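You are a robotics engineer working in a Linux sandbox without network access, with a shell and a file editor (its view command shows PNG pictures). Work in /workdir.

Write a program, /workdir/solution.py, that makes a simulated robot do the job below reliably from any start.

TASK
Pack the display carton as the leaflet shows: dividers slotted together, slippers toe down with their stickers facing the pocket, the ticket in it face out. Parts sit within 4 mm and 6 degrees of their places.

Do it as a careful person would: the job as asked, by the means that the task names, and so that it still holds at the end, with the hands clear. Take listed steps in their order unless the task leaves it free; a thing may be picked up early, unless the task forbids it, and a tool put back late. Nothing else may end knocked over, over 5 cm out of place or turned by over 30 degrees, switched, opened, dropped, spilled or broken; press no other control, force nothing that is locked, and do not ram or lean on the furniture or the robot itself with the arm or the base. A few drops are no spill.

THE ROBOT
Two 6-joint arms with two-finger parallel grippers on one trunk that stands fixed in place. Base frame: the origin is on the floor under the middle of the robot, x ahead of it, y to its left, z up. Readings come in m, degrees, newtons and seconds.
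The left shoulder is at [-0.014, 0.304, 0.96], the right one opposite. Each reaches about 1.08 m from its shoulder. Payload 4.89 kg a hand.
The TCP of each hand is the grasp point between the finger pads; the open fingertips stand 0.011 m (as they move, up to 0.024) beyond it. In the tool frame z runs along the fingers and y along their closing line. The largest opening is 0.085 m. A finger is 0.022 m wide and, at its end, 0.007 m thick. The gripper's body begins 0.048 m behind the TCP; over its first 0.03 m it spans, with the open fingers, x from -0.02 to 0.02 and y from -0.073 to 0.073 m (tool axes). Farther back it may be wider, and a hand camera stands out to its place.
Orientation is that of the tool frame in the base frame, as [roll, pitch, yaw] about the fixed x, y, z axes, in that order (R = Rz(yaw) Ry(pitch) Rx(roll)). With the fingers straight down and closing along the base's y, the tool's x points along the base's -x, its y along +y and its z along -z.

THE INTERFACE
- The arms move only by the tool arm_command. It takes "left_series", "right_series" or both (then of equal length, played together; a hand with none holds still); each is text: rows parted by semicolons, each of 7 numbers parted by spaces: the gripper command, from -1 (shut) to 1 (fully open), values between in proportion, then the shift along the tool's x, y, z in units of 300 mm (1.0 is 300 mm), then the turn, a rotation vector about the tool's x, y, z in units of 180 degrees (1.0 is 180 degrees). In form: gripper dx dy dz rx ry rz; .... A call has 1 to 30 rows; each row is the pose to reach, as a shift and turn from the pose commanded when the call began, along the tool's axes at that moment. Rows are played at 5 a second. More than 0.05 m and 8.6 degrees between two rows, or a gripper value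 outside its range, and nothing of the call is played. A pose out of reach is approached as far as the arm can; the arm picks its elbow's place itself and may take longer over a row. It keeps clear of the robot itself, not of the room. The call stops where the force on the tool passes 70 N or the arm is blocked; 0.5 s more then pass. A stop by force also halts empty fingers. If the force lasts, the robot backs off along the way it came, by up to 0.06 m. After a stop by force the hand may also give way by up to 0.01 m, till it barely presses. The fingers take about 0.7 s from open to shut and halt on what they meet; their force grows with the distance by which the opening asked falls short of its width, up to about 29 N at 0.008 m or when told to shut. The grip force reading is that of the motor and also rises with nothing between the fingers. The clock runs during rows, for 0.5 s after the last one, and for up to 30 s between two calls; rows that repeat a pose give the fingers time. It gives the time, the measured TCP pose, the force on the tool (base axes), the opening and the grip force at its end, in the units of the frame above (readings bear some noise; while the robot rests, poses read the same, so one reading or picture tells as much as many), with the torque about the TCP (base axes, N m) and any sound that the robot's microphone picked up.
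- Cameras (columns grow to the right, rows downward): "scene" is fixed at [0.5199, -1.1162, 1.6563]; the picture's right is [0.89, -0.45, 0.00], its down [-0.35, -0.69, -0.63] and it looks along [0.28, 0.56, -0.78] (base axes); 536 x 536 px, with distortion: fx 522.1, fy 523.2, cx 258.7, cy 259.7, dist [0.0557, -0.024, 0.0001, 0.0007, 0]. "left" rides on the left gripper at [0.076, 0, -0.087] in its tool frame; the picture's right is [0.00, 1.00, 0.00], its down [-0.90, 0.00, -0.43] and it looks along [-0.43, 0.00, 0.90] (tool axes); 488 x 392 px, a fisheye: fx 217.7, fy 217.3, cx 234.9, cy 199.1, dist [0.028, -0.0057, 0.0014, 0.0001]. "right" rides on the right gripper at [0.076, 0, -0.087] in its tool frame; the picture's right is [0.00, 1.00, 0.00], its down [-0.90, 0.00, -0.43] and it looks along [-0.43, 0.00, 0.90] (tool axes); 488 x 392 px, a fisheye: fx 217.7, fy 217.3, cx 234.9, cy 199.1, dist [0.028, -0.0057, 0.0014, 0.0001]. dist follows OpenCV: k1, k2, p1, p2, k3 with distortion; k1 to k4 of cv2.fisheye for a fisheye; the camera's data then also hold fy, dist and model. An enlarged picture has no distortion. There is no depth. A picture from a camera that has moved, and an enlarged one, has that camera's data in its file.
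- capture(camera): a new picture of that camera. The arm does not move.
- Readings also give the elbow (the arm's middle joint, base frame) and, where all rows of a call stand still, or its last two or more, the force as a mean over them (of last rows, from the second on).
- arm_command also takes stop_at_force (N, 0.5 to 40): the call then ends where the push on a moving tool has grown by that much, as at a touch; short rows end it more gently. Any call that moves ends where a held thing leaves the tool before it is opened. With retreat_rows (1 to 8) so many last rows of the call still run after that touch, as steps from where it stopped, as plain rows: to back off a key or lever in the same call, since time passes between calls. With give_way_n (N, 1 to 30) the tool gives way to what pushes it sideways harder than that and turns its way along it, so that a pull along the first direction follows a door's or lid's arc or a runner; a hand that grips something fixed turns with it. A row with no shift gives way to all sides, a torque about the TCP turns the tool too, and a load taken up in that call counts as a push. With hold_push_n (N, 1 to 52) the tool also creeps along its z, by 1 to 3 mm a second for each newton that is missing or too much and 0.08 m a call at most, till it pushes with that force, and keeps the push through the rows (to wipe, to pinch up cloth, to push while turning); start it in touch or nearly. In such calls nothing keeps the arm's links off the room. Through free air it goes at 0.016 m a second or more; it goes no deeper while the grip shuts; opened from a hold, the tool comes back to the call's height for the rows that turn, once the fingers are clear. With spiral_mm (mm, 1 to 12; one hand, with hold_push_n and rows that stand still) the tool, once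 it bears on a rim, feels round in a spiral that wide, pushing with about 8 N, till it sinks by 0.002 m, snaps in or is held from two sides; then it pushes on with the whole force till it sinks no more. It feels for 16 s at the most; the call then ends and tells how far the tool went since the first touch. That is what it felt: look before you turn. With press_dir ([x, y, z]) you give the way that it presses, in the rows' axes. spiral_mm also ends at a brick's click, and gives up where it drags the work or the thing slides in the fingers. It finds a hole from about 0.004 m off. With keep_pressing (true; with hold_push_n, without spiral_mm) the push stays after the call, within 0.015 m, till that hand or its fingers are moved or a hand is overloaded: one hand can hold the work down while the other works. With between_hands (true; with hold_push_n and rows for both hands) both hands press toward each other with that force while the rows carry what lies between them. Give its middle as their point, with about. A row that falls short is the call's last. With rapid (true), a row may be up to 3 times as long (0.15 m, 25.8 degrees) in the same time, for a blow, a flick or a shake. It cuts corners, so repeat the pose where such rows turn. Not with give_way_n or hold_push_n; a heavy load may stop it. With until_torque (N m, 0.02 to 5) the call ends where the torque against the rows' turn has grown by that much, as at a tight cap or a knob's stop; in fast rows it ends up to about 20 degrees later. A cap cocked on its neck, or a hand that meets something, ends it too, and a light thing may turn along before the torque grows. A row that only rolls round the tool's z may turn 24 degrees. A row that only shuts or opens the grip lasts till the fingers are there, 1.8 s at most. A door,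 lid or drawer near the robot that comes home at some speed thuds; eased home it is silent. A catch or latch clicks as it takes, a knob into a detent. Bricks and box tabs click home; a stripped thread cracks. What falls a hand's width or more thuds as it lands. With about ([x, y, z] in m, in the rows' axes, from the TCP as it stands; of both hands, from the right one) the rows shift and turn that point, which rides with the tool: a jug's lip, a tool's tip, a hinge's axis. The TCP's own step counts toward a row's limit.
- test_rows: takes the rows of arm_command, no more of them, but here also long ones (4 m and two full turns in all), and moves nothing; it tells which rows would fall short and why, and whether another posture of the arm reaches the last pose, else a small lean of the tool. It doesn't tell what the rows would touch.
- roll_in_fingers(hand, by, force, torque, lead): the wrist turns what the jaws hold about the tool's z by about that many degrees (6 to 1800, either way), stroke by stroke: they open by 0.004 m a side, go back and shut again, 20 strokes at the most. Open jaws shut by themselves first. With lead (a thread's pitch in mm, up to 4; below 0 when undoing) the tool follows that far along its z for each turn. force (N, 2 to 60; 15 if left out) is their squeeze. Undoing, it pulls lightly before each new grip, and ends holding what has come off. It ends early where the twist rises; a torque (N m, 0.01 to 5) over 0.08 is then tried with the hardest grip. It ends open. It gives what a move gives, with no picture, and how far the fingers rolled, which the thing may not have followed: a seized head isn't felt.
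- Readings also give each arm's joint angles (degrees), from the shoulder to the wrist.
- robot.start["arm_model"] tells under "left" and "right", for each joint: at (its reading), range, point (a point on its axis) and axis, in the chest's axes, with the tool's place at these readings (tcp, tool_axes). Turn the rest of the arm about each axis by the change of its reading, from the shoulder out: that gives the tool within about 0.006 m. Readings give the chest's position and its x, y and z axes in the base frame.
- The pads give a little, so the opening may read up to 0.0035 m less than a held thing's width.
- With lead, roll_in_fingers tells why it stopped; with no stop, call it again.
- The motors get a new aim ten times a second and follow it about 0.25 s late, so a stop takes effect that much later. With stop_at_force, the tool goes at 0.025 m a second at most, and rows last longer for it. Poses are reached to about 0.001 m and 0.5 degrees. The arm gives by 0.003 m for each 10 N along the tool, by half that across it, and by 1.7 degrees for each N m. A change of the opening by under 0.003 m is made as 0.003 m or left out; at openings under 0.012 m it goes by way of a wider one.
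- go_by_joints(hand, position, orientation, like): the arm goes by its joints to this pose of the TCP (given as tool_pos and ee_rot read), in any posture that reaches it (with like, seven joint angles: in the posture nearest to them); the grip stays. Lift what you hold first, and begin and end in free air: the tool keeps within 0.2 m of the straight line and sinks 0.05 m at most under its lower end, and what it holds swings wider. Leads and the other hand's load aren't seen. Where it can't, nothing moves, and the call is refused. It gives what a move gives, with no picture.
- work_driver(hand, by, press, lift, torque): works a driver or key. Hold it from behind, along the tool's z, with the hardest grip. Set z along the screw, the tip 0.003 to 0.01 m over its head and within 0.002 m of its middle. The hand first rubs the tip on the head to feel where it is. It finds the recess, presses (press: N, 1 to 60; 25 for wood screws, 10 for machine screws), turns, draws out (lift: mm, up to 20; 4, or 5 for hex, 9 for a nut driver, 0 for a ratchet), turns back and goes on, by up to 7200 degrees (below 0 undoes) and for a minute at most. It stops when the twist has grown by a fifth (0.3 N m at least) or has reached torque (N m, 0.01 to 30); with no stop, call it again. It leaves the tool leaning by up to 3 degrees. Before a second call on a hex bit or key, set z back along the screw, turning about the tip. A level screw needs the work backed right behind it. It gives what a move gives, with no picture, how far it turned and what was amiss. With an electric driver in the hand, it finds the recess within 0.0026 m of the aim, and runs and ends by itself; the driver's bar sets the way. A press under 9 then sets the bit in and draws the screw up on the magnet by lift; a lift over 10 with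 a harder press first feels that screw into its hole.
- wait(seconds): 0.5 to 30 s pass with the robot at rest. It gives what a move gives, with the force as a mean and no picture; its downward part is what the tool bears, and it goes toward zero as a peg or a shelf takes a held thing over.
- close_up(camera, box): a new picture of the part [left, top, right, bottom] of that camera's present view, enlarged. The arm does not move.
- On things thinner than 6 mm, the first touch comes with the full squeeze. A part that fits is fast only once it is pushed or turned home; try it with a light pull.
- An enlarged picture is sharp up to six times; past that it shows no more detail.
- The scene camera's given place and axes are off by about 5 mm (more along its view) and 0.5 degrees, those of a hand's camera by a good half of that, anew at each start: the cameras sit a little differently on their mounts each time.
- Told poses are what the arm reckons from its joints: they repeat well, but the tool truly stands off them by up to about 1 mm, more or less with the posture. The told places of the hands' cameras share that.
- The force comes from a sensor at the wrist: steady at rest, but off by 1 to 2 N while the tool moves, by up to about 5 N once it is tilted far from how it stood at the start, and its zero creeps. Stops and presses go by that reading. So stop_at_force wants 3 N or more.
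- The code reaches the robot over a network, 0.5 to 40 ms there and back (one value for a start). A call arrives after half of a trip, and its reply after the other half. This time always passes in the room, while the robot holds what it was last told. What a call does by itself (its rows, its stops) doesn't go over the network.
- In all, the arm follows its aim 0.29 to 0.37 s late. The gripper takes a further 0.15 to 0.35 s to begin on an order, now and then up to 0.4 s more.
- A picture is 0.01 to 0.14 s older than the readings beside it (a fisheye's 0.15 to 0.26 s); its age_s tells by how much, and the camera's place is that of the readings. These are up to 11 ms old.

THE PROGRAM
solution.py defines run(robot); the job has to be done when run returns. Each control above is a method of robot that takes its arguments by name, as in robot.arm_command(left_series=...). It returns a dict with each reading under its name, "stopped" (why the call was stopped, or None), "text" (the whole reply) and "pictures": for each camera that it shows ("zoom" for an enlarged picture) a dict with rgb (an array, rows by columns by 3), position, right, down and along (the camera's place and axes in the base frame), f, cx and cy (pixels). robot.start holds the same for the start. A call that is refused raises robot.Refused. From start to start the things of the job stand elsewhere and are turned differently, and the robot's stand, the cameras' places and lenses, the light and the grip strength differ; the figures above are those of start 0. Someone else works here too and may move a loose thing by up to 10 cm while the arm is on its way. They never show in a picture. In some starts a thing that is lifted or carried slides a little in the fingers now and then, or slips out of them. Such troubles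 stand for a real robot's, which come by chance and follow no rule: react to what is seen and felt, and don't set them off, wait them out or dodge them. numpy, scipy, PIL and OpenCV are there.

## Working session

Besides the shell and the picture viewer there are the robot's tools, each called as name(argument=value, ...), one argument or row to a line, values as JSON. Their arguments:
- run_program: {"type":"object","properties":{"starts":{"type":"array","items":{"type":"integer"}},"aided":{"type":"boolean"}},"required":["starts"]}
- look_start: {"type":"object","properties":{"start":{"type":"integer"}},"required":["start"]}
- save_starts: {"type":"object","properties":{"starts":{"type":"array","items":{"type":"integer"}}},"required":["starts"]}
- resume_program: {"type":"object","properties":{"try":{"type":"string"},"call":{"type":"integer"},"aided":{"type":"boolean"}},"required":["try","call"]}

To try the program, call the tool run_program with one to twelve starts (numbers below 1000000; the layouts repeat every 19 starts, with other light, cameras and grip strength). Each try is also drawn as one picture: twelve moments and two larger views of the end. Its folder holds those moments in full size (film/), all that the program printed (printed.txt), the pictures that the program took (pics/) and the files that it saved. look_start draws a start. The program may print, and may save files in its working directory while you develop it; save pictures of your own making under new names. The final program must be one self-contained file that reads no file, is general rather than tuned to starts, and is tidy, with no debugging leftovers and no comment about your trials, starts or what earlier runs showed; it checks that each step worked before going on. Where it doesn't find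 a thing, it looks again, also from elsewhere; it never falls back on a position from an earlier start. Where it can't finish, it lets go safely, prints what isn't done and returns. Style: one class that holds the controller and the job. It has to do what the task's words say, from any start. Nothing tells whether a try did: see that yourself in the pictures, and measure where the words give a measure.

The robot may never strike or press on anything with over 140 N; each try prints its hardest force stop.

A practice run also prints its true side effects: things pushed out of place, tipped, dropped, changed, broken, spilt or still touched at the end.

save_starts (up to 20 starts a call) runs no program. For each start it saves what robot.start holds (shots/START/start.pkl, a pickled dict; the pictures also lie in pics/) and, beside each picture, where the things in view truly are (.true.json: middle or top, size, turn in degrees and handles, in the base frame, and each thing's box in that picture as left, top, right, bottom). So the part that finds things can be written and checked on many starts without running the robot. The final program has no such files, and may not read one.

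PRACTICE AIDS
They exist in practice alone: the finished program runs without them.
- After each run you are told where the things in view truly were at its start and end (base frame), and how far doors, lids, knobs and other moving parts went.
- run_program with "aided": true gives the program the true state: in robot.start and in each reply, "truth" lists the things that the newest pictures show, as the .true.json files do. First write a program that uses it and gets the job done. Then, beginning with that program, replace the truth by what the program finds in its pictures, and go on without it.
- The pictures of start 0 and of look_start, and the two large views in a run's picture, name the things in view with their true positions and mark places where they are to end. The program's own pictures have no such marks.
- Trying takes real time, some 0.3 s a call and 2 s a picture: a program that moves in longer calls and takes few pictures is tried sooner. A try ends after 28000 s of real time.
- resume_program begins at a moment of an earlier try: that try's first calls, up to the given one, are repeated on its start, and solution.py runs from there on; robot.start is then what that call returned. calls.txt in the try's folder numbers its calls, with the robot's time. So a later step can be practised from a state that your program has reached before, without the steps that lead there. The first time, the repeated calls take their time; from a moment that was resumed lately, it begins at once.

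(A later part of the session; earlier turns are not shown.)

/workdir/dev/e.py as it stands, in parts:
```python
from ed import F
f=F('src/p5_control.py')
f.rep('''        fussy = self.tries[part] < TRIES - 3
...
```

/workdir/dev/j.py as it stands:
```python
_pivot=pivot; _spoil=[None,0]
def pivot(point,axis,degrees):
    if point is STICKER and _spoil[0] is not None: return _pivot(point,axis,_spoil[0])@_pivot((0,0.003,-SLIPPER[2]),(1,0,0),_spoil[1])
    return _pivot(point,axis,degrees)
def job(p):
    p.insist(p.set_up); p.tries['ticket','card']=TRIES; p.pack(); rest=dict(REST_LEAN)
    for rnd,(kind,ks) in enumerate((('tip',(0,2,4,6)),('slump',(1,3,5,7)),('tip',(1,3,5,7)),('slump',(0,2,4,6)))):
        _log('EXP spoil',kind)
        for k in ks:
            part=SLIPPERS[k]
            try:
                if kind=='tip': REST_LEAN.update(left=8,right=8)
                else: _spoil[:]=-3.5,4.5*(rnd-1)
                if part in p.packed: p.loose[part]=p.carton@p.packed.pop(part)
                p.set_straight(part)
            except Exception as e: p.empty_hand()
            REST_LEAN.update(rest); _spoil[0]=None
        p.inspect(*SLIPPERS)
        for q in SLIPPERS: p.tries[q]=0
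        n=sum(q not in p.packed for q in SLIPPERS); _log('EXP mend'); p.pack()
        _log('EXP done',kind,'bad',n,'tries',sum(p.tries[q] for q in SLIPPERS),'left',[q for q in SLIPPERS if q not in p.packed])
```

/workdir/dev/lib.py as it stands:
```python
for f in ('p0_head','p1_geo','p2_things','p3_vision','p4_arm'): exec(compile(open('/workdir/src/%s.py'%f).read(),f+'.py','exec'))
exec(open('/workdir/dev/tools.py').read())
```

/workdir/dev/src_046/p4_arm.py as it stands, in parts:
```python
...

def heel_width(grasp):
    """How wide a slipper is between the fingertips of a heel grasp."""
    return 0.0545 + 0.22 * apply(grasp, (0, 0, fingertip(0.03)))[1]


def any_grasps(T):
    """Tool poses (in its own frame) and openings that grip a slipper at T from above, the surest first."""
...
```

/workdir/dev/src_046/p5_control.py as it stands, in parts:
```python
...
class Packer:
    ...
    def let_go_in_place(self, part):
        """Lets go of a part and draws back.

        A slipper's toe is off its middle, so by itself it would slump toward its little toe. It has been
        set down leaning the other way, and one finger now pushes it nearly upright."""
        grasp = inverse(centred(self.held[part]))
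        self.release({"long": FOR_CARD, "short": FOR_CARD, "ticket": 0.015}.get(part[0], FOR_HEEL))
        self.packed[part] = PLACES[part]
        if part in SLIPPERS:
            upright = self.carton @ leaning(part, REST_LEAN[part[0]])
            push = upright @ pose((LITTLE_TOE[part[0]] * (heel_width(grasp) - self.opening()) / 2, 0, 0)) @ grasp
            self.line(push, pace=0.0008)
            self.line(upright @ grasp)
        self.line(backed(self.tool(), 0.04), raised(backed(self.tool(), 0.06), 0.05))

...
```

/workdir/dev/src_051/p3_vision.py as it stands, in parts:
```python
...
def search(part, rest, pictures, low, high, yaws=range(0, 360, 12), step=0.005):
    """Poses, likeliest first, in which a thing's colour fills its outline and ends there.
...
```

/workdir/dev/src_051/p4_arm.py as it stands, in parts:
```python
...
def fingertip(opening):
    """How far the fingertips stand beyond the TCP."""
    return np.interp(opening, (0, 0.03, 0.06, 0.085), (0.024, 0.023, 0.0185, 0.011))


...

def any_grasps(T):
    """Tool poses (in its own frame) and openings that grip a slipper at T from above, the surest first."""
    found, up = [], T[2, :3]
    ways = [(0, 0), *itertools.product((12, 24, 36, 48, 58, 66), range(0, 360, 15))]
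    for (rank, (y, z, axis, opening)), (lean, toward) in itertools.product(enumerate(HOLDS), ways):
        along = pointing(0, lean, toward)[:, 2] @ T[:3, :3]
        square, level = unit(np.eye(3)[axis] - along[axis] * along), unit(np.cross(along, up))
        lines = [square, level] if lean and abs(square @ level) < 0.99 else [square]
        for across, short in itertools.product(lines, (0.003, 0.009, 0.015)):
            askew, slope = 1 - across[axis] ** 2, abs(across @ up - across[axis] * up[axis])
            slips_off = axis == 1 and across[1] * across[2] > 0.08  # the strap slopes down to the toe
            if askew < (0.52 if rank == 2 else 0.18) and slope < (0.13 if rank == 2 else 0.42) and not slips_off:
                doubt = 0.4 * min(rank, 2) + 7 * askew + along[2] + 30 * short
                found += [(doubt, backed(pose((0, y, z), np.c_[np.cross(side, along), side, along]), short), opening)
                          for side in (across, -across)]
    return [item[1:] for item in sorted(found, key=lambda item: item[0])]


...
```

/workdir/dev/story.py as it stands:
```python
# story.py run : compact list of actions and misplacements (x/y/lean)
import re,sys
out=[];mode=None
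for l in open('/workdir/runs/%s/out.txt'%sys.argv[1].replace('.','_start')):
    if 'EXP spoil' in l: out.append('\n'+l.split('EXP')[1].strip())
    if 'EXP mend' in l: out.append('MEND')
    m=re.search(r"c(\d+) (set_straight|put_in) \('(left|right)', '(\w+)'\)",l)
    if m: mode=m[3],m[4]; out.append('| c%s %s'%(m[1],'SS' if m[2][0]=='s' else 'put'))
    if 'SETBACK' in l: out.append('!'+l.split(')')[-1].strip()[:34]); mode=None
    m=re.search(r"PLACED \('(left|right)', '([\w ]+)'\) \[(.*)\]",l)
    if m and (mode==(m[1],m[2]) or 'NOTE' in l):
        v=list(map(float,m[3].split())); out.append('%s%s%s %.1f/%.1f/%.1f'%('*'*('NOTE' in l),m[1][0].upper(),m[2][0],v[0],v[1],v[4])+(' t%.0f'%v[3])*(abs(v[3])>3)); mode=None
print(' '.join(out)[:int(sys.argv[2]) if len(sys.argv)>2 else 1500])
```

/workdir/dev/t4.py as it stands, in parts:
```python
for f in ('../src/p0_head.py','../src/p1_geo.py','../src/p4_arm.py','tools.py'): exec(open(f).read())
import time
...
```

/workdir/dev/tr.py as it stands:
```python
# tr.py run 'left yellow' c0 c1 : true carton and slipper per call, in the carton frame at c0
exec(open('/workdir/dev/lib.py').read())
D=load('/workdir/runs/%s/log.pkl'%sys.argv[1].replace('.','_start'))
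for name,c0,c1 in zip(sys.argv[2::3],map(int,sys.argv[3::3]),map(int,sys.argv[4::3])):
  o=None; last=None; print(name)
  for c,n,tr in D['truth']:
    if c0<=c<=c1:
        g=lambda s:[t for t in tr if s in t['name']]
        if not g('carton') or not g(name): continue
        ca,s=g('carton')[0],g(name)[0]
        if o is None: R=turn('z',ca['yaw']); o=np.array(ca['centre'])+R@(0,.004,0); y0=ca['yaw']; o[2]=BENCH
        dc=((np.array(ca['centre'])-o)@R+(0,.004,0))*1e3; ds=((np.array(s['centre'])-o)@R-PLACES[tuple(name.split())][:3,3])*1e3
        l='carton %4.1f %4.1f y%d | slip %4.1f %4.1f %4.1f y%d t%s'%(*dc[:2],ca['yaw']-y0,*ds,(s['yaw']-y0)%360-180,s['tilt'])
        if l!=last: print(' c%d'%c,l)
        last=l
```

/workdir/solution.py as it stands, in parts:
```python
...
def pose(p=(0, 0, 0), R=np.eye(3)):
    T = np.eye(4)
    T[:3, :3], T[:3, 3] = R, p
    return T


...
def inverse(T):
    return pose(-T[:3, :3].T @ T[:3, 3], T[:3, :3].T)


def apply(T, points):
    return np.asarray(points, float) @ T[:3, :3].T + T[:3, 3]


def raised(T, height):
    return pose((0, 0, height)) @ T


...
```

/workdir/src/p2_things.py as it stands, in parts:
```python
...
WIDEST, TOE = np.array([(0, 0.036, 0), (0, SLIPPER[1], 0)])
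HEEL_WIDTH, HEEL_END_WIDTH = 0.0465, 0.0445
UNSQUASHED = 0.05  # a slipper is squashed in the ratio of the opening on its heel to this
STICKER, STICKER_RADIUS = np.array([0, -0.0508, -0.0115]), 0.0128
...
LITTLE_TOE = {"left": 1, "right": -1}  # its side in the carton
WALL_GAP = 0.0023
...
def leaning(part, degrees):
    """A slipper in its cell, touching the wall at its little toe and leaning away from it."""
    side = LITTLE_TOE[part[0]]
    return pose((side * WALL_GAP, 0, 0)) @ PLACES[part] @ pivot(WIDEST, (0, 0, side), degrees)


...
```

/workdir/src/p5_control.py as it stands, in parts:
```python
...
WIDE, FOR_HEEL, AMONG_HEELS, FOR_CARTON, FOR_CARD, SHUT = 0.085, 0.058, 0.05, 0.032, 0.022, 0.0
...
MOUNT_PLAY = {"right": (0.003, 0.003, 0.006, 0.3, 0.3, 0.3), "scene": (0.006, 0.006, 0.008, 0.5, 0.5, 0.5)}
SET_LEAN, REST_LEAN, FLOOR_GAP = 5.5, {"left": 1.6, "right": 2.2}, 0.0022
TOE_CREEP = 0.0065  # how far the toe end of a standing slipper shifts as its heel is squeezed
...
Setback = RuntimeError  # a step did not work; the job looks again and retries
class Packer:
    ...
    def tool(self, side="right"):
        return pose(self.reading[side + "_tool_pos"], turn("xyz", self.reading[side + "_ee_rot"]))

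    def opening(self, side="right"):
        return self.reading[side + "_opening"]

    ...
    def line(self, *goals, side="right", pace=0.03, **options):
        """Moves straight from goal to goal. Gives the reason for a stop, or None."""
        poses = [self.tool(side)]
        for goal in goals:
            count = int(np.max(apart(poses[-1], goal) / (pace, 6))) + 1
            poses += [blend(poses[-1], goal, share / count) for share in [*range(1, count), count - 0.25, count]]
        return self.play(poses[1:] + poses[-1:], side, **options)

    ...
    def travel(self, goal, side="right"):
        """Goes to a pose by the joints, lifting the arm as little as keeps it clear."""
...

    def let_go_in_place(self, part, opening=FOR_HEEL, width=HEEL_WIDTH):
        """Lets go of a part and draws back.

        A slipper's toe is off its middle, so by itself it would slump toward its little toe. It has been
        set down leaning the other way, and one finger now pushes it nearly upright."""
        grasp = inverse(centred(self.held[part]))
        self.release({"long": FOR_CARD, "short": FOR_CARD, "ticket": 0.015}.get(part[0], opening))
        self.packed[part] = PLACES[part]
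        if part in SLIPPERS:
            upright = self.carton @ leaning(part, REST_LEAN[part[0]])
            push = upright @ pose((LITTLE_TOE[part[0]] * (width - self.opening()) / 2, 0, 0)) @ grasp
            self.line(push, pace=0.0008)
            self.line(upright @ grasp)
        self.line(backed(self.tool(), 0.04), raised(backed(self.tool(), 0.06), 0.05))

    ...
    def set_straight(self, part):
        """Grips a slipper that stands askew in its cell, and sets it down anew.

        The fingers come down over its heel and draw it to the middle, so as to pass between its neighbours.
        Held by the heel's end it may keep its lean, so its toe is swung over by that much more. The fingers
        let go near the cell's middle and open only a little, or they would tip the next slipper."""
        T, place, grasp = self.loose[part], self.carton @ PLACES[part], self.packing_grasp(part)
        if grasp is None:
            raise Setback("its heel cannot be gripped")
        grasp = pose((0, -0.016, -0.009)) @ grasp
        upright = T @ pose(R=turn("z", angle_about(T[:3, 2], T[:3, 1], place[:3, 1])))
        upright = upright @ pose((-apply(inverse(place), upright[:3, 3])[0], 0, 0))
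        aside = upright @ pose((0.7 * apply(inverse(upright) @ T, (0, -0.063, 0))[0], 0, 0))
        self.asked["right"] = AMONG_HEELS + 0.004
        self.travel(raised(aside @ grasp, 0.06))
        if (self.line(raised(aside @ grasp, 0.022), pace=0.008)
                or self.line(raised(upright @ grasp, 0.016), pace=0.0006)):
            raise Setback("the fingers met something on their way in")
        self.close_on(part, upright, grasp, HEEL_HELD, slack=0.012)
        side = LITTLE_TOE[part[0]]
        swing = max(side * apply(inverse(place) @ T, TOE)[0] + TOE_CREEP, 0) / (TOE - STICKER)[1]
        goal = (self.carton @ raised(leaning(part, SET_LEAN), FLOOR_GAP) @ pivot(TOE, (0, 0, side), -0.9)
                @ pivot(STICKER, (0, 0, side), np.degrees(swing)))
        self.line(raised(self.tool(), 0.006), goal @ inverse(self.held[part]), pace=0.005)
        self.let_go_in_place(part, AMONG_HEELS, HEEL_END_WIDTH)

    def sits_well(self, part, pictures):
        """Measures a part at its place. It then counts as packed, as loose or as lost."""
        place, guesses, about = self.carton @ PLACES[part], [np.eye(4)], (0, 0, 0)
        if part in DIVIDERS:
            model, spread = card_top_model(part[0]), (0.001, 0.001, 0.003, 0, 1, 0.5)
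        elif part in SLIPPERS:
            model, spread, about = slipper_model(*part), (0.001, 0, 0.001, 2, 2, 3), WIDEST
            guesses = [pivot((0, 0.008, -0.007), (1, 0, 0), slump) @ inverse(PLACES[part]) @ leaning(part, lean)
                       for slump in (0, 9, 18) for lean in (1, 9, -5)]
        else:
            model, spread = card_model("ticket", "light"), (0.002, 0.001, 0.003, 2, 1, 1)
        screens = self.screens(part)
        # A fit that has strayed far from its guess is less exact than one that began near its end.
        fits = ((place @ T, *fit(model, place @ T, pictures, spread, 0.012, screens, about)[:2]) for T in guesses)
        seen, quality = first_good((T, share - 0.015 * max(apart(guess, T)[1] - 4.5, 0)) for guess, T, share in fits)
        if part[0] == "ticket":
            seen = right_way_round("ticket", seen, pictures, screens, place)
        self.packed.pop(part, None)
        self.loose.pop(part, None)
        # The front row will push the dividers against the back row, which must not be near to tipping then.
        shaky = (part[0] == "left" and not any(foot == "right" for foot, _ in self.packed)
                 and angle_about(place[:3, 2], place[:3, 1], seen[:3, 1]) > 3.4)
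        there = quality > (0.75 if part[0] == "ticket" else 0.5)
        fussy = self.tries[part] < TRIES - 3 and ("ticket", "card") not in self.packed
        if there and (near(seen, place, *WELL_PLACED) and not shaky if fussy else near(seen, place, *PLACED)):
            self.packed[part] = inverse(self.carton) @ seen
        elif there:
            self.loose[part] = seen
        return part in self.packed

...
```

```bash
cd /workdir; grep -h "EXP done" runs/052*/out.txt; python dev/story.py 052.90 3000; echo; python dev/story.py 052.80 3000; echo; python dev/story.py 052.85 6000
```

```text
  833 c414 EXP done tip bad 4 tries 6 left []
  979 c491 EXP done slump bad 2 tries 2 left []
 1339 c688 EXP done tip bad 5 tries 11 left []
 1590 c822 EXP done slump bad 4 tries 6 left []
 1184 c595 EXP done tip bad 5 tries 15 left [('right', 'pink')]
 1892 c974 EXP done slump bad 1 tries 23 left [('right', 'pink')]
 2620 c1370 EXP done tip bad 5 tries 24 left []
 3188 c1666 EXP done slump bad 3 tries 17 left []
  894 c457 EXP done tip bad 5 tries 7 left []
 1089 c562 EXP done slump bad 3 tries 4 left []
 1457 c764 EXP done tip bad 5 tries 11 left []
 1656 c866 EXP done slump bad 4 tries 4 left []
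| c84 put Lg 2.0/-0.3/-0.6 | c104 put Lb 1.5/-0.0/-2.5 | c145 put Lp 2.1/0.6/-1.8 | c165 put Ly 1.9/0.2/-2.0 | c189 put Ry -1.5/-0.1/1.6 | c220 put Rp -2.8/-0.1/0.3 | c239 put Rb -1.9/-0.4/1.9 | c268 put Rg -1.5/0.0/2.5 *Lb 3.5/-0.4/0.5 *Lp 5.2/-0.5/2.7 | c287 SS Lb 2.5/0.6/-1.4 | c299 SS Lp 2.3/0.3/-2.2 
spoil tip | c315 SS | c326 SS | c336 SS | c346 SS *Lg -3.9/1.6/-9.8 *Lp -5.3/1.5/-10.7 *Ry 5.0/1.0/8.5 *Rp -3.6/-0.6/-2.2 *Rb 6.2/0.9/10.2 MEND | c360 SS Lg 1.8/0.2/-1.9 | c372 SS Lp 2.5/1.1/-2.1 | c388 SS Ry -1.7/1.1/0.4 | c401 SS Rp -1.3/1.3/1.7 | c413 SS Rb -0.7/1.7/2.3 *Lb 3.6/-0.2/0.9 *Ly 3.4/-0.7/0.5 | c429 SS Lb 1.9/-0.3/-2.4 | c441 SS Ly 1.9/-0.5/-2.0 
spoil slump | c457 SS | c467 SS | c477 SS | c487 SS *Lp 3.3/0.7/-0.5 *Rp -3.9/-0.1/-3.0 *Rg -4.9/0.0/-5.2 MEND | c501 SS Lp 2.1/0.0/-2.6 | c517 SS Rp -0.3/2.1/2.4 | c529 SS Rg -1.0/0.7/2.6 *Lg 3.1/0.5/0.5 | c546 SS Lg 2.1/0.0/-1.4 
spoil tip | c562 SS | c572 SS | c582 SS | c592 SS *Lb -5.1/0.7/-10.6 *Ly -5.3/0.7/-10.9 *Ry -3.2/0.5/-2.6 *Rp 5.4/1.6/9.2 *Rg 6.1/1.5/9.4 MEND | c606 SS Lb 2.5/0.0/-2.0 | c618 SS Ly 2.3/-0.2/-2.0 | c634 SS Ry -1.1/1.6/1.2 | c646 SS Rp -1.2/1.8/1.8 | c658 SS Rg -1.3/0.2/2.1 *Lg 3.2/0.1/0.3 *Lb 5.7/-0.5/4.5 | c674 SS Lg 1.7/1.1/-2.2 | c686 SS Lb 2.1/0.1/-2.2 *Lp 3.1/-0.4/-0.3 *Rb -3.0/1.3/-1.9 *Rg -3.6/0.1/-2.5 | c702 SS Lp 2.2/0.3/-2.4 *Ly 3.1/-0.5/0.0 | c719 SS Ly 2.3/0.2/-2.0 | c735 SS Rb -1.0/1.7/2.0 | c748 SS Rg -1.2/0.8/2.0 
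spoil slump | c764 SS | c774 SS | c784 SS | c795 SS *Lg 2.3/4.5/-0.3 t-7 *Lb 3.3/0.1/0.5 *Lp 2.0/3.5/-0.8 t-6 *Ry -3.6/-1.0/-1.8 MEND | c809 SS Lg 1.7/-2.2/-2.2 | c821 SS Lb 1.7/0.1/-2.5 | c834 SS Lp 1.5/-1.8/-2.3 | c850 SS Ry -1.8/0.2/0.5

| c91 put Lg 1.1/-1.1/-1.9 | c108 put Lb 1.4/-0.3/-1.5 | c126 put Lp 1.1/-0.2/-1.9 | c144 put Ly 1.0/0.8/-1.8 | c166 put Ry -1.8/0.8/2.0 | c184 put Rp -2.1/0.1/3.0 | c212 put Rb -1.7/0.4/2.4 !it is not where it was | c265 put Rg -1.9/0.1/1.8 
spoil tip | c282 SS | c292 SS | c302 SS | c312 SS *Lg -5.0/0.5/-9.8 *Lp -5.6/0.8/-10.9 *Ry 4.8/1.1/8.6 *Rb 5.2/1.2/10.1 MEND | c326 SS Lg 1.3/-0.6/-1.6 | c338 SS Lp 2.2/0.1/-0.3 | c354 SS Ry -2.1/0.9/1.0 | c366 SS Rb -1.4/2.0/2.3 *Lp 4.8/-0.8/5.1 *Rp -3.3/-0.9/0.1 | c382 SS Lp 1.2/0.9/-1.4 | c398 SS Rp -2.0/1.4/1.9 
spoil slump | c414 SS | c424 SS | c435 SS | c445 SS *Lb 3.8/-0.6/1.9 *Rg -3.4/0.0/-1.1 MEND | c459 SS Lb 0.9/0.4/-2.2 | c475 SS Rg -1.7/1.4/2.0 
spoil tip | c491 SS | c501 SS | c511 SS | c521 SS *Lb -5.0/0.8/-10.3 *Ly -4.8/-0.1/-9.8 *Rp 5.0/2.1/10.7 *Rb -3.9/0.6/-0.8 *Rg 6.0/0.5/10.1 MEND | c535 SS Lb 1.5/0.1/-1.8 | c548 SS Ly 1.0/-1.1/-1.2 *Ry -3.6/0.3/-1.9 | c564 SS *Ry -2.5/1.9/1.2 | c580 SS Rp -2.0/2.0/1.7 | c592 SS Rb -2.3/2.0/1.6 | c604 SS Rg -1.1/1.7/3.4 *Lg 3.2/-1.3/1.7 *Lb 3.4/-0.2/1.3 *Lp 3.9/-0.1/3.3 *Ly -4.7/-0.2/-8.7 | c620 SS Lg 0.9/0.2/-1.4 | c632 SS Lb 1.6/-0.1/-1.4 | c644 SS Lp 1.8/0.4/-1.1 | c656 SS Ly 0.6/-1.2/-2.0 *Rb -3.6/0.9/-0.5 | c672 SS Rb -2.0/1.8/1.9 
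spoil slump | c688 SS | c698 SS | c709 SS | c719 SS *Lg 3.0/4.1/-0.9 t-7 *Lp 5.8/3.3/3.9 t-8 *Ry -5.2/2.4/-4.3 t-8 *Rb -2.4/2.4/-0.5 t-8 MEND | c734 SS Lg 1.0/-1.5/-1.4 | c746 SS Lp 1.2/-1.0/-2.3 | c762 SS Ry -2.4/0.4/0.9 | c774 SS Rb -1.7/1.8/1.8 *Rp -3.0/0.9/-0.0 | c790 SS Rp -1.8/1.4/1.9 *Lb 3.1/-0.5/1.1 | c806 SS Lb 0.8/0.3/-1.8

| c92 put Lg 1.8/-0.7/-1.0 !it is not where it was !it is not where it was | c167 put Lp 1.3/-1.4/-1.8 | c187 put Ly 1.4/-0.9/-1.6 | c206 put Lb 1.3/-0.9/-1.6 *Lp -5.0/-1.5/-7.3 | c225 SS Lp 1.7/-0.5/-1.3 | c245 put Ry -1.7/-1.1/1.8 | c274 put Rp -2.0/-0.8/1.9 | c294 put Rb -1.5/-0.9/2.5 | c314 put Rg -1.4/-0.8/2.6 
spoil tip | c333 SS | c343 SS | c353 SS | c363 SS *Lg -4.8/0.7/-10.2 *Lp -5.5/1.2/-11.4 *Ry 4.3/-0.0/9.0 *Rp -4.3/-1.5/-1.7 *Rb 5.9/1.5/9.6 MEND | c377 SS Lg 1.4/-0.6/-2.1 | c389 SS Lp 2.4/1.0/-1.7 | c405 SS Ry -1.9/0.1/1.3 | c417 SS !the fingers met something on their *Rp -5.2/-1.7/-4.4 *Rb 6.2/1.4/10.4 | c433 SS !the fingers met something on their *Ly 3.2/-1.0/1.1 *Rp -5.2/-1.8/-4.6 *Rb 6.2/1.5/10.5 | c449 SS *Rb -1.3/-1.7/2.7 t-4 *Lp 3.2/0.7/-0.3 | c466 SS Lp 1.9/0.2/-2.4 | c478 SS Ly 1.5/-0.1/-2.1 *Lb 3.0/-1.6/0.3 | c494 SS Lb 1.4/-0.5/-1.9 | c510 SS !the fingers met something on their *Rp -5.2/-1.9/-5.3 | c526 SS !the fingers met something on their *Rp -5.2/-1.8/-5.6 | c542 SS !the fingers met something on their *Ly 3.1/-0.7/0.7 *Rp -5.2/-2.0/-5.6 | c558 SS !the fingers met something on their *Ly 3.4/-0.6/1.2 *Rp -5.3/-1.9/-5.8 | c574 SS Ly 1.5/0.9/-2.3 | c591 SS !the fingers met something on their 
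spoil slump | c595 SS | c605 SS | c615 SS !the fingers met something on their | c621 SS *Rp -5.5/-2.0/-6.2 MEND | c636 SS !the fingers met something on their *Rp -5.5/-1.8/-6.5 | c652 SS !the fingers met something on their *Rp -5.5/-1.9/-6.7 | c668 SS Rp -0.4/0.1/4.3 *Ly 4.9/-0.4/3.5 *Rg -3.2/-0.2/-1.7 | c684 SS !the fingers did not get hold of it *Lp 3.1/-0.5/0.0 *Ly 5.7/-0.6/4.8 *Rp 5.4/0.0/8.0 *Rg -3.5/-0.0/-2.0 | c702 SS !the fingers met something on their *Lp 3.1/-0.2/0.2 *Ly 5.7/-0.4/5.0 *Rp 5.5/0.2/8.0 *Rg -3.5/-0.0/-2.1 | c718 SS Lp 1.5/-0.2/-2.5 | c731 SS Ly 0.5/0.2/-3.3 *Lg 3.1/-1.3/0.7 *Ry -3.3/-0.5/-2.1 | c747 SS Lg 1.6/0.1/-1.9 | c764 SS Ry -2.5/0.7/0.9 | c777 SS !the fingers met something on their *Rp 5.5/0.2/8.1 *Rg -5.2/-0.2/-4.5 | c793 SS !the fingers met something on their *Rp 5.6/0.2/8.1 *Rb -3.0/1.0/-1.5 *Rg -5.0/-0.2/-4.5 | c809 SS Rp -2.3/1.1/1.5 | c821 SS *Rb -1.8/-3.1/2.2 *Lb 3.3/-0.8/0.7 *Ly -4.1/0.7/-10.1 | c837 SS Lb 0.6/0.1/-3.1 | c849 SS Ly 0.8/0.6/-2.4 *Rp -3.8/0.9/-2.0 | c865 SS !the fingers met something on their *Rp -4.1/0.8/-1.9 *Rg -5.4/-0.4/-5.5 | c881 SS Rg -0.7/0.4/3.9 | c893 SS !the fingers met something on their *Lb -4.8/0.3/-7.8 *Rp -4.3/0.7/-2.5 | c909 SS !the fingers met something on their *Lb -4.7/0.2/-7.8 *Lp 3.1/-0.6/-0.3 *Rp -4.4/0.5/-3.7 | c925 SS Lb 1.8/0.1/-1.7 *Rg 5.8/0.8/8.9 | c942 SS Lp 1.9/0.4/-2.4 | c958 SS Rg -0.9/0.3/3.1 | c970 SS !the fingers met something on their 
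spoil tip | c974 SS !the fingers met something on their | c980 SS | c990 SS !the fingers met something on their | c996 SS *Lb 6.0/-1.1/5.3 *Ly -4.5/1.1/-11.1 *Ry -3.4/0.1/-2.4 *Rp -5.2/0.0/-5.7 *Rg 5.7/0.2/9.9 MEND | c1010 SS Lb 0.4/0.1/-3.6 | c1022 SS Ly 0.6/0.3/-3.1 *Rb -4.0/-0.3/-2.2 | c1038 SS Ry -1.8/1.5/1.3 | c1050 SS !the fingers met something on their *Lg 3.3/-0.4/1.1 *Rp -4.9/-0.1/-5.8 *Rb -4.2/-0.3/-2.6 *Rg 5.8/0.3/10.0 | c1066 SS !the fingers met something on their *Lg 3.3/-0.4/1.2 *Rp -4.8/-0.8/-6.0 *Rb -4.4/-0.3/-2.7 *Rg 5.7/0.4/10.0 | c1082 SS Lg 1.6/0.3/-1.5 | c1098 SS *Rb -0.3/1.5/4.8 *Lp 4.5/-0.2/1.4 | c1114 SS Lp 1.5/0.3/-2.5 *Rb 6.3/1.6/9.7 | c1130 SS Rb -1.6/0.9/2.7 | c1142 SS Rg -1.5/1.2/2.9 | c1154 SS !the fingers met something on their *Lb -4.6/0.6/-8.1 *Lp 4.8/-0.2/2.7 *Rp -4.8/-1.4/-6.5 | c1170 SS !the fingers met something on their *Lb -4.6/0.5/-8.1 *Lp 4.7/-0.4/2.9 *Rp -5.0/-2.6/-6.5 | c1186 SS Lb 1.4/0.1/-2.2 | c1198 SS Lp 0.3/-0.1/-4.6 | c1214 SS Rp -0.4/-0.3/4.1 *Ly 3.5/-0.2/1.6 | c1230 SS Ly 1.8/0.1/-1.4 *Lp -1.2/-0.3/-5.2 *Rp 5.0/-0.5/8.0 | c1246 SS Lp 0.8/-0.4/-3.3 *Rb -5.3/0.1/-4.6 | c1262 SS !the fingers met something on their *Rb -5.4/0.1/-5.1 | c1278 SS !the fingers met something on their *Ry -3.1/1.0/-1.9 *Rb -3.8/-2.6/-7.3 | c1294 SS !the fingers met something on their *Ry -3.0/1.0/-2.1 *Rb -5.5/0.1/-5.5 | c1310 SS Ry -2.1/1.2/0.8 | c1322 SS Rb -0.4/0.4/4.4 *Lg 3.3/-0.5/1.0 | c1338 SS Lg 1.9/0.2/-1.5 *Lb 2.5/-2.7/-0.6 | c1354 SS Lb 2.0/1.2/-1.7 
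spoil slump | c1370 SS | c1380 SS | c1390 SS | c1400 SS *Lg 3.9/3.7/1.8 t-7 *Lp 5.5/2.4/5.1 t-5 *Ry -4.6/1.7/-4.4 t-9 MEND | c1414 SS Lg 1.2/-1.6/-1.8 | c1426 SS Lp -0.5/-1.5/-4.7 | c1442 SS !the fingers met something on their *Ry -4.5/0.1/-5.3 t-7 | c1458 SS !the fingers met something on their *Ry -4.4/-1.7/-5.3 t-5 | c1474 SS !the fingers met something on their *Ly 3.4/-0.3/0.9 *Ry -4.4/-2.7/-5.7 t-4 | c1490 SS !the fingers met something on their *Lg 1.8/-2.6/-1.3 *Ly 3.5/-0.3/1.0 *Ry -5.2/-0.0/-5.3 *Rb -3.0/-1.2/-1.2 | c1506 SS Ly 1.6/0.7/-1.4 | c1522 SS Lg 1.5/-0.8/-1.5 | c1538 SS Rb -1.8/0.5/1.9 | c1550 SS !the fingers met something on their *Lb 3.1/0.6/0.0 *Lp -5.3/-1.4/-9.1 *Ry -5.2/-0.1/-5.7 | c1566 SS !the fingers met something on their *Lb 3.2/0.8/-0.0 *Lp -4.8/-1.4/-8.7 *Ry -5.1/-0.3/-6.2 | c1582 SS Lb 1.3/0.6/-2.6 | c1594 SS Lp 1.3/0.3/-2.0 *Rg -3.2/0.5/-1.9 | c1610 SS Rg -2.4/1.0/1.4 | c1622 SS Ry -1.0/-0.2/3.3 *Lb -4.4/0.6/-8.1 *Ly 3.8/-0.1/1.5 | c1638 SS Lb 1.0/0.2/-2.5 | c1650 SS Ly 1.1/0.6/-1.9
```

```bash
cd /workdir && awk '{c=substr($2,2)+0} (c>=510&&c<=516)||(c>=1262&&c<=1267)' runs/052_start85/out.txt | grep -v "fit \|sits_well\|PLACED" | cut -c1-150; python dev/tr.py 052.85 'right pink' 510 520 'right yellow' 510 520 'right blue' 1262 1272 'right pink' 1262 1272 'right pink' 668 680; python dev/tr.py 052.90 'left pink' 145 287 'left blue' 104 287
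```

```text
 1019 c510 arrange_carton
 1019 c510 pack_part ('right', 'pink')
 1019 c510 set_straight ('right', 'pink')
 1032 c513 close_on ('right', 'pink') (0.018, 0.048)
 1032 c514   touch row 2 (right hand): the force on the tool changed by as muc [-1.2, -1.0, 1.5] 0.0536
 1033 c514 SETBACK in close_on ('right', 'pink') the fingers met something on their way in
 1033 c514 recover ('right', 'pink')
 1033 c514 empty_hand
 1037 c516 survey
 2424 c1262 arrange_carton
 2424 c1262 pack_part ('right', 'blue')
 2424 c1262 set_straight ('right', 'blue')
 2436 c1265 close_on ('right', 'blue') (0.018, 0.048)
 2436 c1266   touch row 2 (right hand): the force on the tool changed by as muc [-0.9, -1.5, 2.5] 0.0539
 2437 c1266 SETBACK in close_on ('right', 'blue') the fingers met something on their way in
 2437 c1266 recover ('right', 'blue')
 2437 c1266 empty_hand
right pink
 c510 carton  0.0  0.0 y0 | slip -6.0 -1.3 -1.5 y-1 t90
 c513 carton  0.0  0.0 y0 | slip -5.0 -1.4 -1.5 y-1 t90
 c514 carton  0.0  0.0 y0 | slip -5.0 -1.4 -2.5 y-1 t90
 c515 carton  0.0  0.0 y0 | slip -5.0 -1.4 -1.5 y-1 t90
 c516 carton  0.0  0.0 y0 | slip -6.0 -1.3 -1.5 y-1 t90
right yellow
 c510 carton  0.0  0.0 y0 | slip -2.4 -0.3  0.5 y0 t90
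 c513 carton  0.0  0.0 y0 | slip -2.4 -0.3 -0.5 y0 t90
right blue
 c1262 carton  0.0  0.0 y0 | slip -5.3  0.3 -0.5 y-1 t90
 c1264 carton  0.0  0.0 y0 | slip -6.3  0.4 -0.5 y-1 t90
 c1265 carton  0.0  0.0 y0 | slip -5.3  0.3 -1.5 y-1 t90
 c1266 carton  0.0  0.0 y0 | slip -5.3  0.3 -2.5 y-1 t90
 c1267 carton  0.0  0.0 y0 | slip -5.3  0.3 -1.5 y-1 t90
 c1268 carton  0.0  0.0 y0 | slip -5.3  0.3 -0.5 y-1 t90
right pink
 c1262 carton  0.0  0.0 y0 | slip  5.0 -1.6  0.5 y-1 t90
 c1265 carton  0.0  0.0 y0 | slip  6.2 -0.7  0.5 y-1 t90
 c1266 carton  0.0  0.0 y0 | slip  1.1 -1.1  0.5 y-1 t90
right pink
 c668 carton  0.0  0.0 y0 | slip -6.0 -1.3 -1.5 y-1 t90
 c671 carton  0.0  0.0 y0 | slip -5.0 -1.4 -1.5 y-1 t90
 c672 carton  0.0  0.0 y0 | slip -4.0 -1.5 -2.5 y-1 t90
 c673 carton  0.0  0.0 y0 | slip -0.8  0.1 -2.5 y-1 t89
 c674 carton  0.0  0.0 y0 | slip -6.5  2.8 -2.5 y-1 t88
 c675 carton  0.0  0.0 y0 | slip  1.2 -0.1  0.5 y1 t90
 c676 carton  0.0  0.0 y0 | slip -1.8  0.2  0.5 y0 t90
 c677 carton  0.0  0.0 y0 | slip -0.8  0.1  0.5 y0 t90
left pink
 c145 carton  0.0  0.0 y0 | slip 363.9 -238.7 -53.5 y-118 t0
 c146 carton  0.0  0.0 y0 | slip 363.0 -237.6 -15.5 y-118 t0
 c147 carton  0.0  0.0 y0 | slip  0.3 -122.5 165.5 y-2 t108
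 c148 carton  0.0  0.0 y0 | slip  1.5 -121.6 154.5 y-2 t108
 c152 carton  0.0  0.0 y0 | slip -1.6 -138.4 112.5 y0 t90
 c154 carton  0.0  0.0 y0 | slip -1.0 -2.4 85.5 y0 t90
 c155 carton  0.1  1.0 y0 | slip  0.6  2.4  2.5 y0 t90
 c156 carton  0.1  1.0 y0 | slip -3.7  0.9  0.5 y1 t90
 c157 carton  0.1  1.0 y0 | slip  2.3  0.2  0.5 y0 t90
 c174 carton  0.1  1.0 y0 | slip  2.4  1.2  0.5 y0 t90
 c231 carton  0.1  1.0 y0 | slip  3.4  1.0 -0.5 y0 t90
 c279 carton  0.1  1.0 y0 | slip  4.4  0.9 -0.5 y-1 t90
left blue
 c104 carton  0.0  0.0 y0 | slip 178.5 -87.4 -53.5 y170 t0
 c105 carton  0.0  0.0 y0 | slip 178.5 -87.4 -15.5 y170 t0
 c106 carton  0.0  0.0 y0 | slip 21.7 -116.5 142.5 y-18 t108
 c107 carton  0.0  0.0 y0 | slip 15.7 -124.8 156.5 y-8 t106
 c111 carton  0.0  0.0 y0 | slip -2.0 -137.7 112.5 y0 t90
 c113 carton  0.0  0.0 y0 | slip  0.3 -4.0 78.5 y0 t90
 c114 carton  0.0  0.0 y0 | slip -1.1  1.2  0.5 y0 t90
 c118 carton  0.0  0.0 y0 | slip  0.3 -4.0 105.5 y0 t90
 c119 carton  0.0  0.0 y0 | slip 19.9 -123.3 152.5 y-8 t106
 c123 carton  0.0  0.0 y0 | slip -1.0 -137.9 112.5 y-1 t90
 c125 carton  0.0  0.0 y0 | slip -0.6 -2.9 85.5 y0 t90
 c126 carton  0.0  0.0 y0 | slip -0.2  0.1  1.5 y0 t90
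 c127 carton  0.0  0.0 y0 | slip -4.3 -0.4  0.5 y0 t90
 c128 carton  0.0  0.0 y0 | slip  1.8 -0.2  0.5 y0 t90
 c155 carton  0.1  1.0 y0 | slip  1.8 -0.2  0.5 y0 t90
 c157 carton  0.1  1.0 y0 | slip  2.8 -0.3  0.5 y0 t90
 c279 carton  0.1  1.0 y0 | slip  2.8 -0.3 -0.5 y-1 t90
```

```bash
cd /workdir && cat > dev/var.py <<'EOF'
# first placements: between-start and within-start spread; drift till the end (without re-seats)
import glob,re,sys,numpy as np
np.set_printoptions(precision=1,suppress=True,linewidth=170)
rows=[];drift=[]
for f in sorted(sum((glob.glob('/workdir/runs/%s*/out.txt'%p) for p in sys.argv[1:]),[])):
    mode=None; first={}; last={}; ss=False
    for l in open(f):
        if 'EXP' in l: break
        m=re.search(r"c(\d+) (set_straight|put_in) \('(left|right)', '(\w+)'\)",l)
        if m: mode=m[2],m[3],m[4]; ss|=m[2][0]=='s' and any(k[0]=='right' for k in first)
        if 'SETBACK' in l: mode=None
        m=re.search(r"PLACED \('(left|right)', '([\w ]+)'\) \[(.*)\]",l)
        if m:
            v=np.array(m[3].split(),float); s=1 if m[1]=='left' else -1; v=np.array([v[0]*s,v[1],-v[4]*s])
            if mode and (m[1],m[2])==mode[1:3]:
                if not ss: first[m[1],m[2]]=v
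                mode=None
            elif not ss and len(first)==8: last[m[1],m[2]]=v
    n=f.split('/')[-2].replace('_start','.')
    L=np.array([v for k,v in first.items() if k[0]=='left']); R=np.array([v for k,v in first.items() if k[0]=='right'])
    if len(L)==4 and len(R)==4: rows.append((n,L,R))
    for k in last: drift.append((n,k,first[k],last[k],np.median(R[:,1])))
A=np.array([[r[1],r[2]] for r in rows]); M=np.median(A,2)
print(len(A),'mean',A.mean((0,2)).tolist()); print('between sd',M.std(0).round(2).tolist(),'within sd',np.sqrt(A.var(2,ddof=1).mean(0)).round(2).tolist(),'corr L/R',[round(np.corrcoef(M[:,0,i],M[:,1,i])[0,1],2) for i in range(3)])
for k in [(f,c) for f in('left','right') for c in('yellow','pink','blue','green')]:
    d=[x for x in drift if x[1]==k]; a=np.array([x[2] for x in d]); b=np.array([x[3] for x in d])
    print(k[0][0]+k[1][0],len(d),'first',a.mean(0),a.std(0),'last',np.median(b,0),b.std(0),'lean pct',np.percentile(b[:,2],[0,10,25,75,90,100]),'corr dlean~Ry %.2f'%np.corrcoef((b-a)[:,2].clip(-3,3),[x[4] for x in d])[0,1])
print('; '.join('%s %s%s %.1f/%.1f>%.1f/%.1f'%(n,k[0][0],k[1][0],a[0],a[2],b[0],b[2]) for n,k,a,b,_ in drift if b[2]>4.3 or b[0]>2.9))
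EOF
python dev/var.py 044 045 046 047 048 049 050 051 052
```

```text
43 mean [[1.666860465116279, -0.5709302325581397, 1.788372093023255], [1.5104651162790692, -0.21569767441860463, 2.1151162790697673]]
between sd [[0.32, 0.45, 0.46], [0.36, 0.44, 0.43]] within sd [[0.33, 0.61, 0.54], [0.42, 0.52, 0.56]] corr L/R [np.float64(-0.66), np.float64(0.19), np.float64(-0.6)]
ly 43 first [ 1.7 -0.5  1.9] [0.4 0.8 0.6] last [ 0.8 -0.5  2.1] [1.4 0.7 2. ] lean pct [-2.9 -0.5  1.1  3.8  4.6  5.4] corr dlean~Ry 0.20
lp 43 first [ 1.6 -0.7  1.8] [0.4 0.7 0.6] last [ 0.9 -0.9  2.2] [1.6 0.7 2.1] lean pct [-2.7 -1.2 -0.1  3.5  3.9  4.4] corr dlean~Ry 0.01
lb 42 first [ 1.8 -0.5  1.9] [0.5 0.6 0.7] last [ 1.  -0.7  2. ] [1.7 0.8 2.1] lean pct [-2.2 -0.7  0.3  3.6  4.3  5.2] corr dlean~Ry 0.01
lg 43 first [ 1.5 -0.6  1.6] [0.3 0.5 0.6] last [ 2.4 -0.9  0.7] [0.4 0.6 0.6] lean pct [-0.6  0.   0.2  1.1  1.6  2.2] corr dlean~Ry 0.03
ry 43 first [ 1.5 -0.2  1.9] [0.4 0.6 0.5] last [ 1.2 -0.7  1.3] [0.4 0.5 0.5] lean pct [0.3 0.6 0.9 1.6 1.9 2. ] corr dlean~Ry -0.02
rp 43 first [ 1.7 -0.3  2.2] [0.6 0.5 0.9] last [ 1.5 -0.7  1.5] [0.5 0.7 0.6] lean pct [-0.5  0.6  1.3  1.8  2.2  2.8] corr dlean~Ry 0.13
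rb 43 first [ 1.5 -0.3  2.1] [0.4 0.7 0.6] last [ 1.3 -0.8  1.6] [0.4 0.8 0.5] lean pct [0.1 0.9 1.3 2.  2.3 2.6] corr dlean~Ry -0.26
rg 43 first [ 1.4 -0.1  2.2] [0.5 0.6 0.6] last [ 0.7 -0.5  2. ] [0.5 0.6 0.6] lean pct [1.  1.3 1.7 2.3 2.9 3.2] corr dlean~Ry 0.19
044.43 lp 2.1/1.7>4.0/-1.5; 044.55 lb 1.8/1.9>3.1/-0.1; 044.55 rp 3.4/-0.5>3.0/-0.5; 044.57 lb 2.5/-0.0>4.8/-2.2; 044.57 ly 1.5/2.0>-0.5/4.6; 044.58 lb 0.6/3.2>-1.3/5.2; 044.58 ly 2.5/0.4>3.8/-1.9; 044.59 lp 1.8/1.0>3.2/-0.5; 044.59 ly 1.8/1.6>3.3/-1.4; 044.60 lb 1.5/3.1>-0.5/4.8; 044.65 lb 1.7/2.6>-0.2/4.5; 044.65 ly 1.5/2.8>-0.9/5.1; 046.67 ly 1.7/2.3>-0.4/4.6; 046.70 lg 2.0/0.4>3.0/-0.0; 046.72 ly 1.9/1.3>3.1/-0.3; 047.68 lp 2.0/1.2>3.7/-2.1; 047.68 ly 2.4/1.3>4.6/-2.9; 048.75 ly 1.6/2.5>-0.9/4.9; 048.76 lb 2.8/0.4>4.5/-2.2; 048.77 lb 2.3/1.0>3.4/-1.2; 048.79 lb 2.6/0.9>3.7/-0.6; 048.81 lp 2.3/1.1>3.2/-0.6; 048.84 lp 2.8/0.6>4.0/-1.0; 048.88 lb 1.7/3.1>-0.9/4.8; 049.79 lb 1.8/2.5>3.2/-0.6; 049.80 lp 2.2/-0.3>3.9/-2.7; 049.84 lg 1.4/2.1>3.0/0.1; 049.84 ly 1.4/2.4>-1.2/4.6; 050.79 lb 1.7/2.4>3.5/-1.0; 051.86 lg 1.4/1.4>3.1/-0.6; 051.86 ly 1.6/2.7>-0.5/4.6; 051.91 lb 2.2/1.4>3.2/-0.7; 051.91 lp 1.9/1.7>3.4/-1.2; 051.93 lp 0.8/3.2>-1.3/4.4; 051.93 ly 1.2/3.0>-1.2/5.4; 052.90 lb 1.5/2.5>3.5/-0.5; 052.90 lp 2.1/1.8>5.2/-2.7
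```

```bash
cd /workdir && python - <<'EOF'
p='src/p5_control.py'; s=open(p).read()
def rep(a,b):
    global s
    assert s.count(a)==1,(a,s.count(a)); s=s.replace(a,b)
rep('{"left": 1.6, "right": 2.2}, 0.0022','{"left": 1.9, "right": 2.4}, 0.0013')
rep('def let_go_in_place(self, part, opening=FOR_HEEL, width=HEEL_WIDTH):','def let_go_in_place(self, part, opening=FOR_HEEL):')
rep('(width - self.opening()) / 2','(heel_width(grasp) - self.opening()) / 2')
rep('self.let_go_in_place(part, AMONG_HEELS, HEEL_END_WIDTH)','self.let_go_in_place(part, AMONG_HEELS)')
rep('''        aside = upright @ pose((0.7 * apply(inverse(upright) @ T, (0, -0.063, 0))[0], 0, 0))
        self.asked["right"] = AMONG_HEELS + 0.004
        self.travel(raised(aside @ grasp, 0.06))
        if (self.line(raised(aside @ grasp, 0.022), pace=0.008)
                or self.line(raised(upright @ grasp, 0.016), pace=0.0006)):
            raise Setback("the fingers met something on their way in")
''','''        aside = 0.7 * apply(inverse(upright) @ T, (0, -0.063, 0))[0] * upright[:3, 0]
        self.asked["right"] = AMONG_HEELS + 0.004
        self.travel(raised(pose(aside) @ upright @ grasp, 0.05))
        self.line(raised(self.tool(), -0.04), pace=0.003, stop_at_force=4)
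        self.line(raised(pose(-aside) @ self.tool(), 0.33 * np.linalg.norm(aside)), pace=0.0008)
''')
rep('''        goal = (self.carton @ raised(leaning(part, SET_LEAN), FLOOR_GAP) @ pivot(TOE, (0, 0, side), -0.9)
''','''        goal = (self.carton @ pose((0, -0.0008, FLOOR_GAP)) @ leaning(part, SET_LEAN) @ pivot(TOE, (0, 0, side), -0.9)
''')
rep('''        The fingers come down over its heel and draw it to the middle, so as to pass between its neighbours.
        Held by the heel's end it may keep its lean, so its toe is swung over by that much more. The fingers
        let go near the cell's middle and open only a little, or they would tip the next slipper."""''','''        To pass between its neighbours, the fingers come down beside its heel and draw it to the middle, rising
        with it lest it jam. Held by the heel's end it may keep its lean, so its toe is swung over by that much
        more. The fingers let go near the middle and open only a little, or they would tip the next slipper."""''')
rep('for lean in (1, 9, -5)]','for lean in (2, 9, -4)]')
open(p,'w').write(s)
p='src/p2_things.py'; s=open(p).read()
rep('HEEL_WIDTH, HEEL_END_WIDTH = 0.0465, 0.0445\n','TIP_OFFSET = 0.01  # of the sole\'s very tip, from the middle line toward the big toe\n')
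rep('''    side = LITTLE_TOE[part[0]]
    return pose((side * WALL_GAP, 0, 0)) @''','''    side, rise = LITTLE_TOE[part[0]], TIP_OFFSET * np.radians(degrees)
    return pose((side * WALL_GAP, 0, rise)) @''')
open(p,'w').write(s)
p='src/p4_arm.py'; s=open(p).read()
rep('''def any_grasps(T):''','''def heel_width(grasp):
    """How wide a slipper is where the fingers of a heel grasp touch it."""
    return np.interp(apply(grasp, (0, 0, fingertip(0.03)))[1], (-0.063, -0.051, -0.04), (0.04, 0.0445, 0.0465))


def any_grasps(T):''')
open(p,'w').write(s)
EOF
awk 'length>120' src/*.py; python - <<'EOF'
p='/workdir/dev/j.py'; s=open(p).read()
s=s.replace("(('tip',(0,2,4,6)),('slump',(1,3,5,7)),('tip',(1,3,5,7)),('slump',(0,2,4,6)))","(('slump',(1,4,5,6,7)),('tip',(0,2,4,6)),('slump',(2,4,5,6)))").replace("_spoil[:]=-3.5,4.5*(rnd-1)","_spoil[:]=-6,2*rnd").replace("p.tries[q]=0","p.tries[q]=1").replace("sum(p.tries[q] for","sum(p.tries[q]-1 for")
open(p,'w').write(s)
EOF
./build.sh dev/debug.py dev/j.py && python -c "import ast;ast.parse(open('/workdir/solution.py').read())"; grep -n HEEL_WIDTH solution.py
```

```text
1912 solution.py
```

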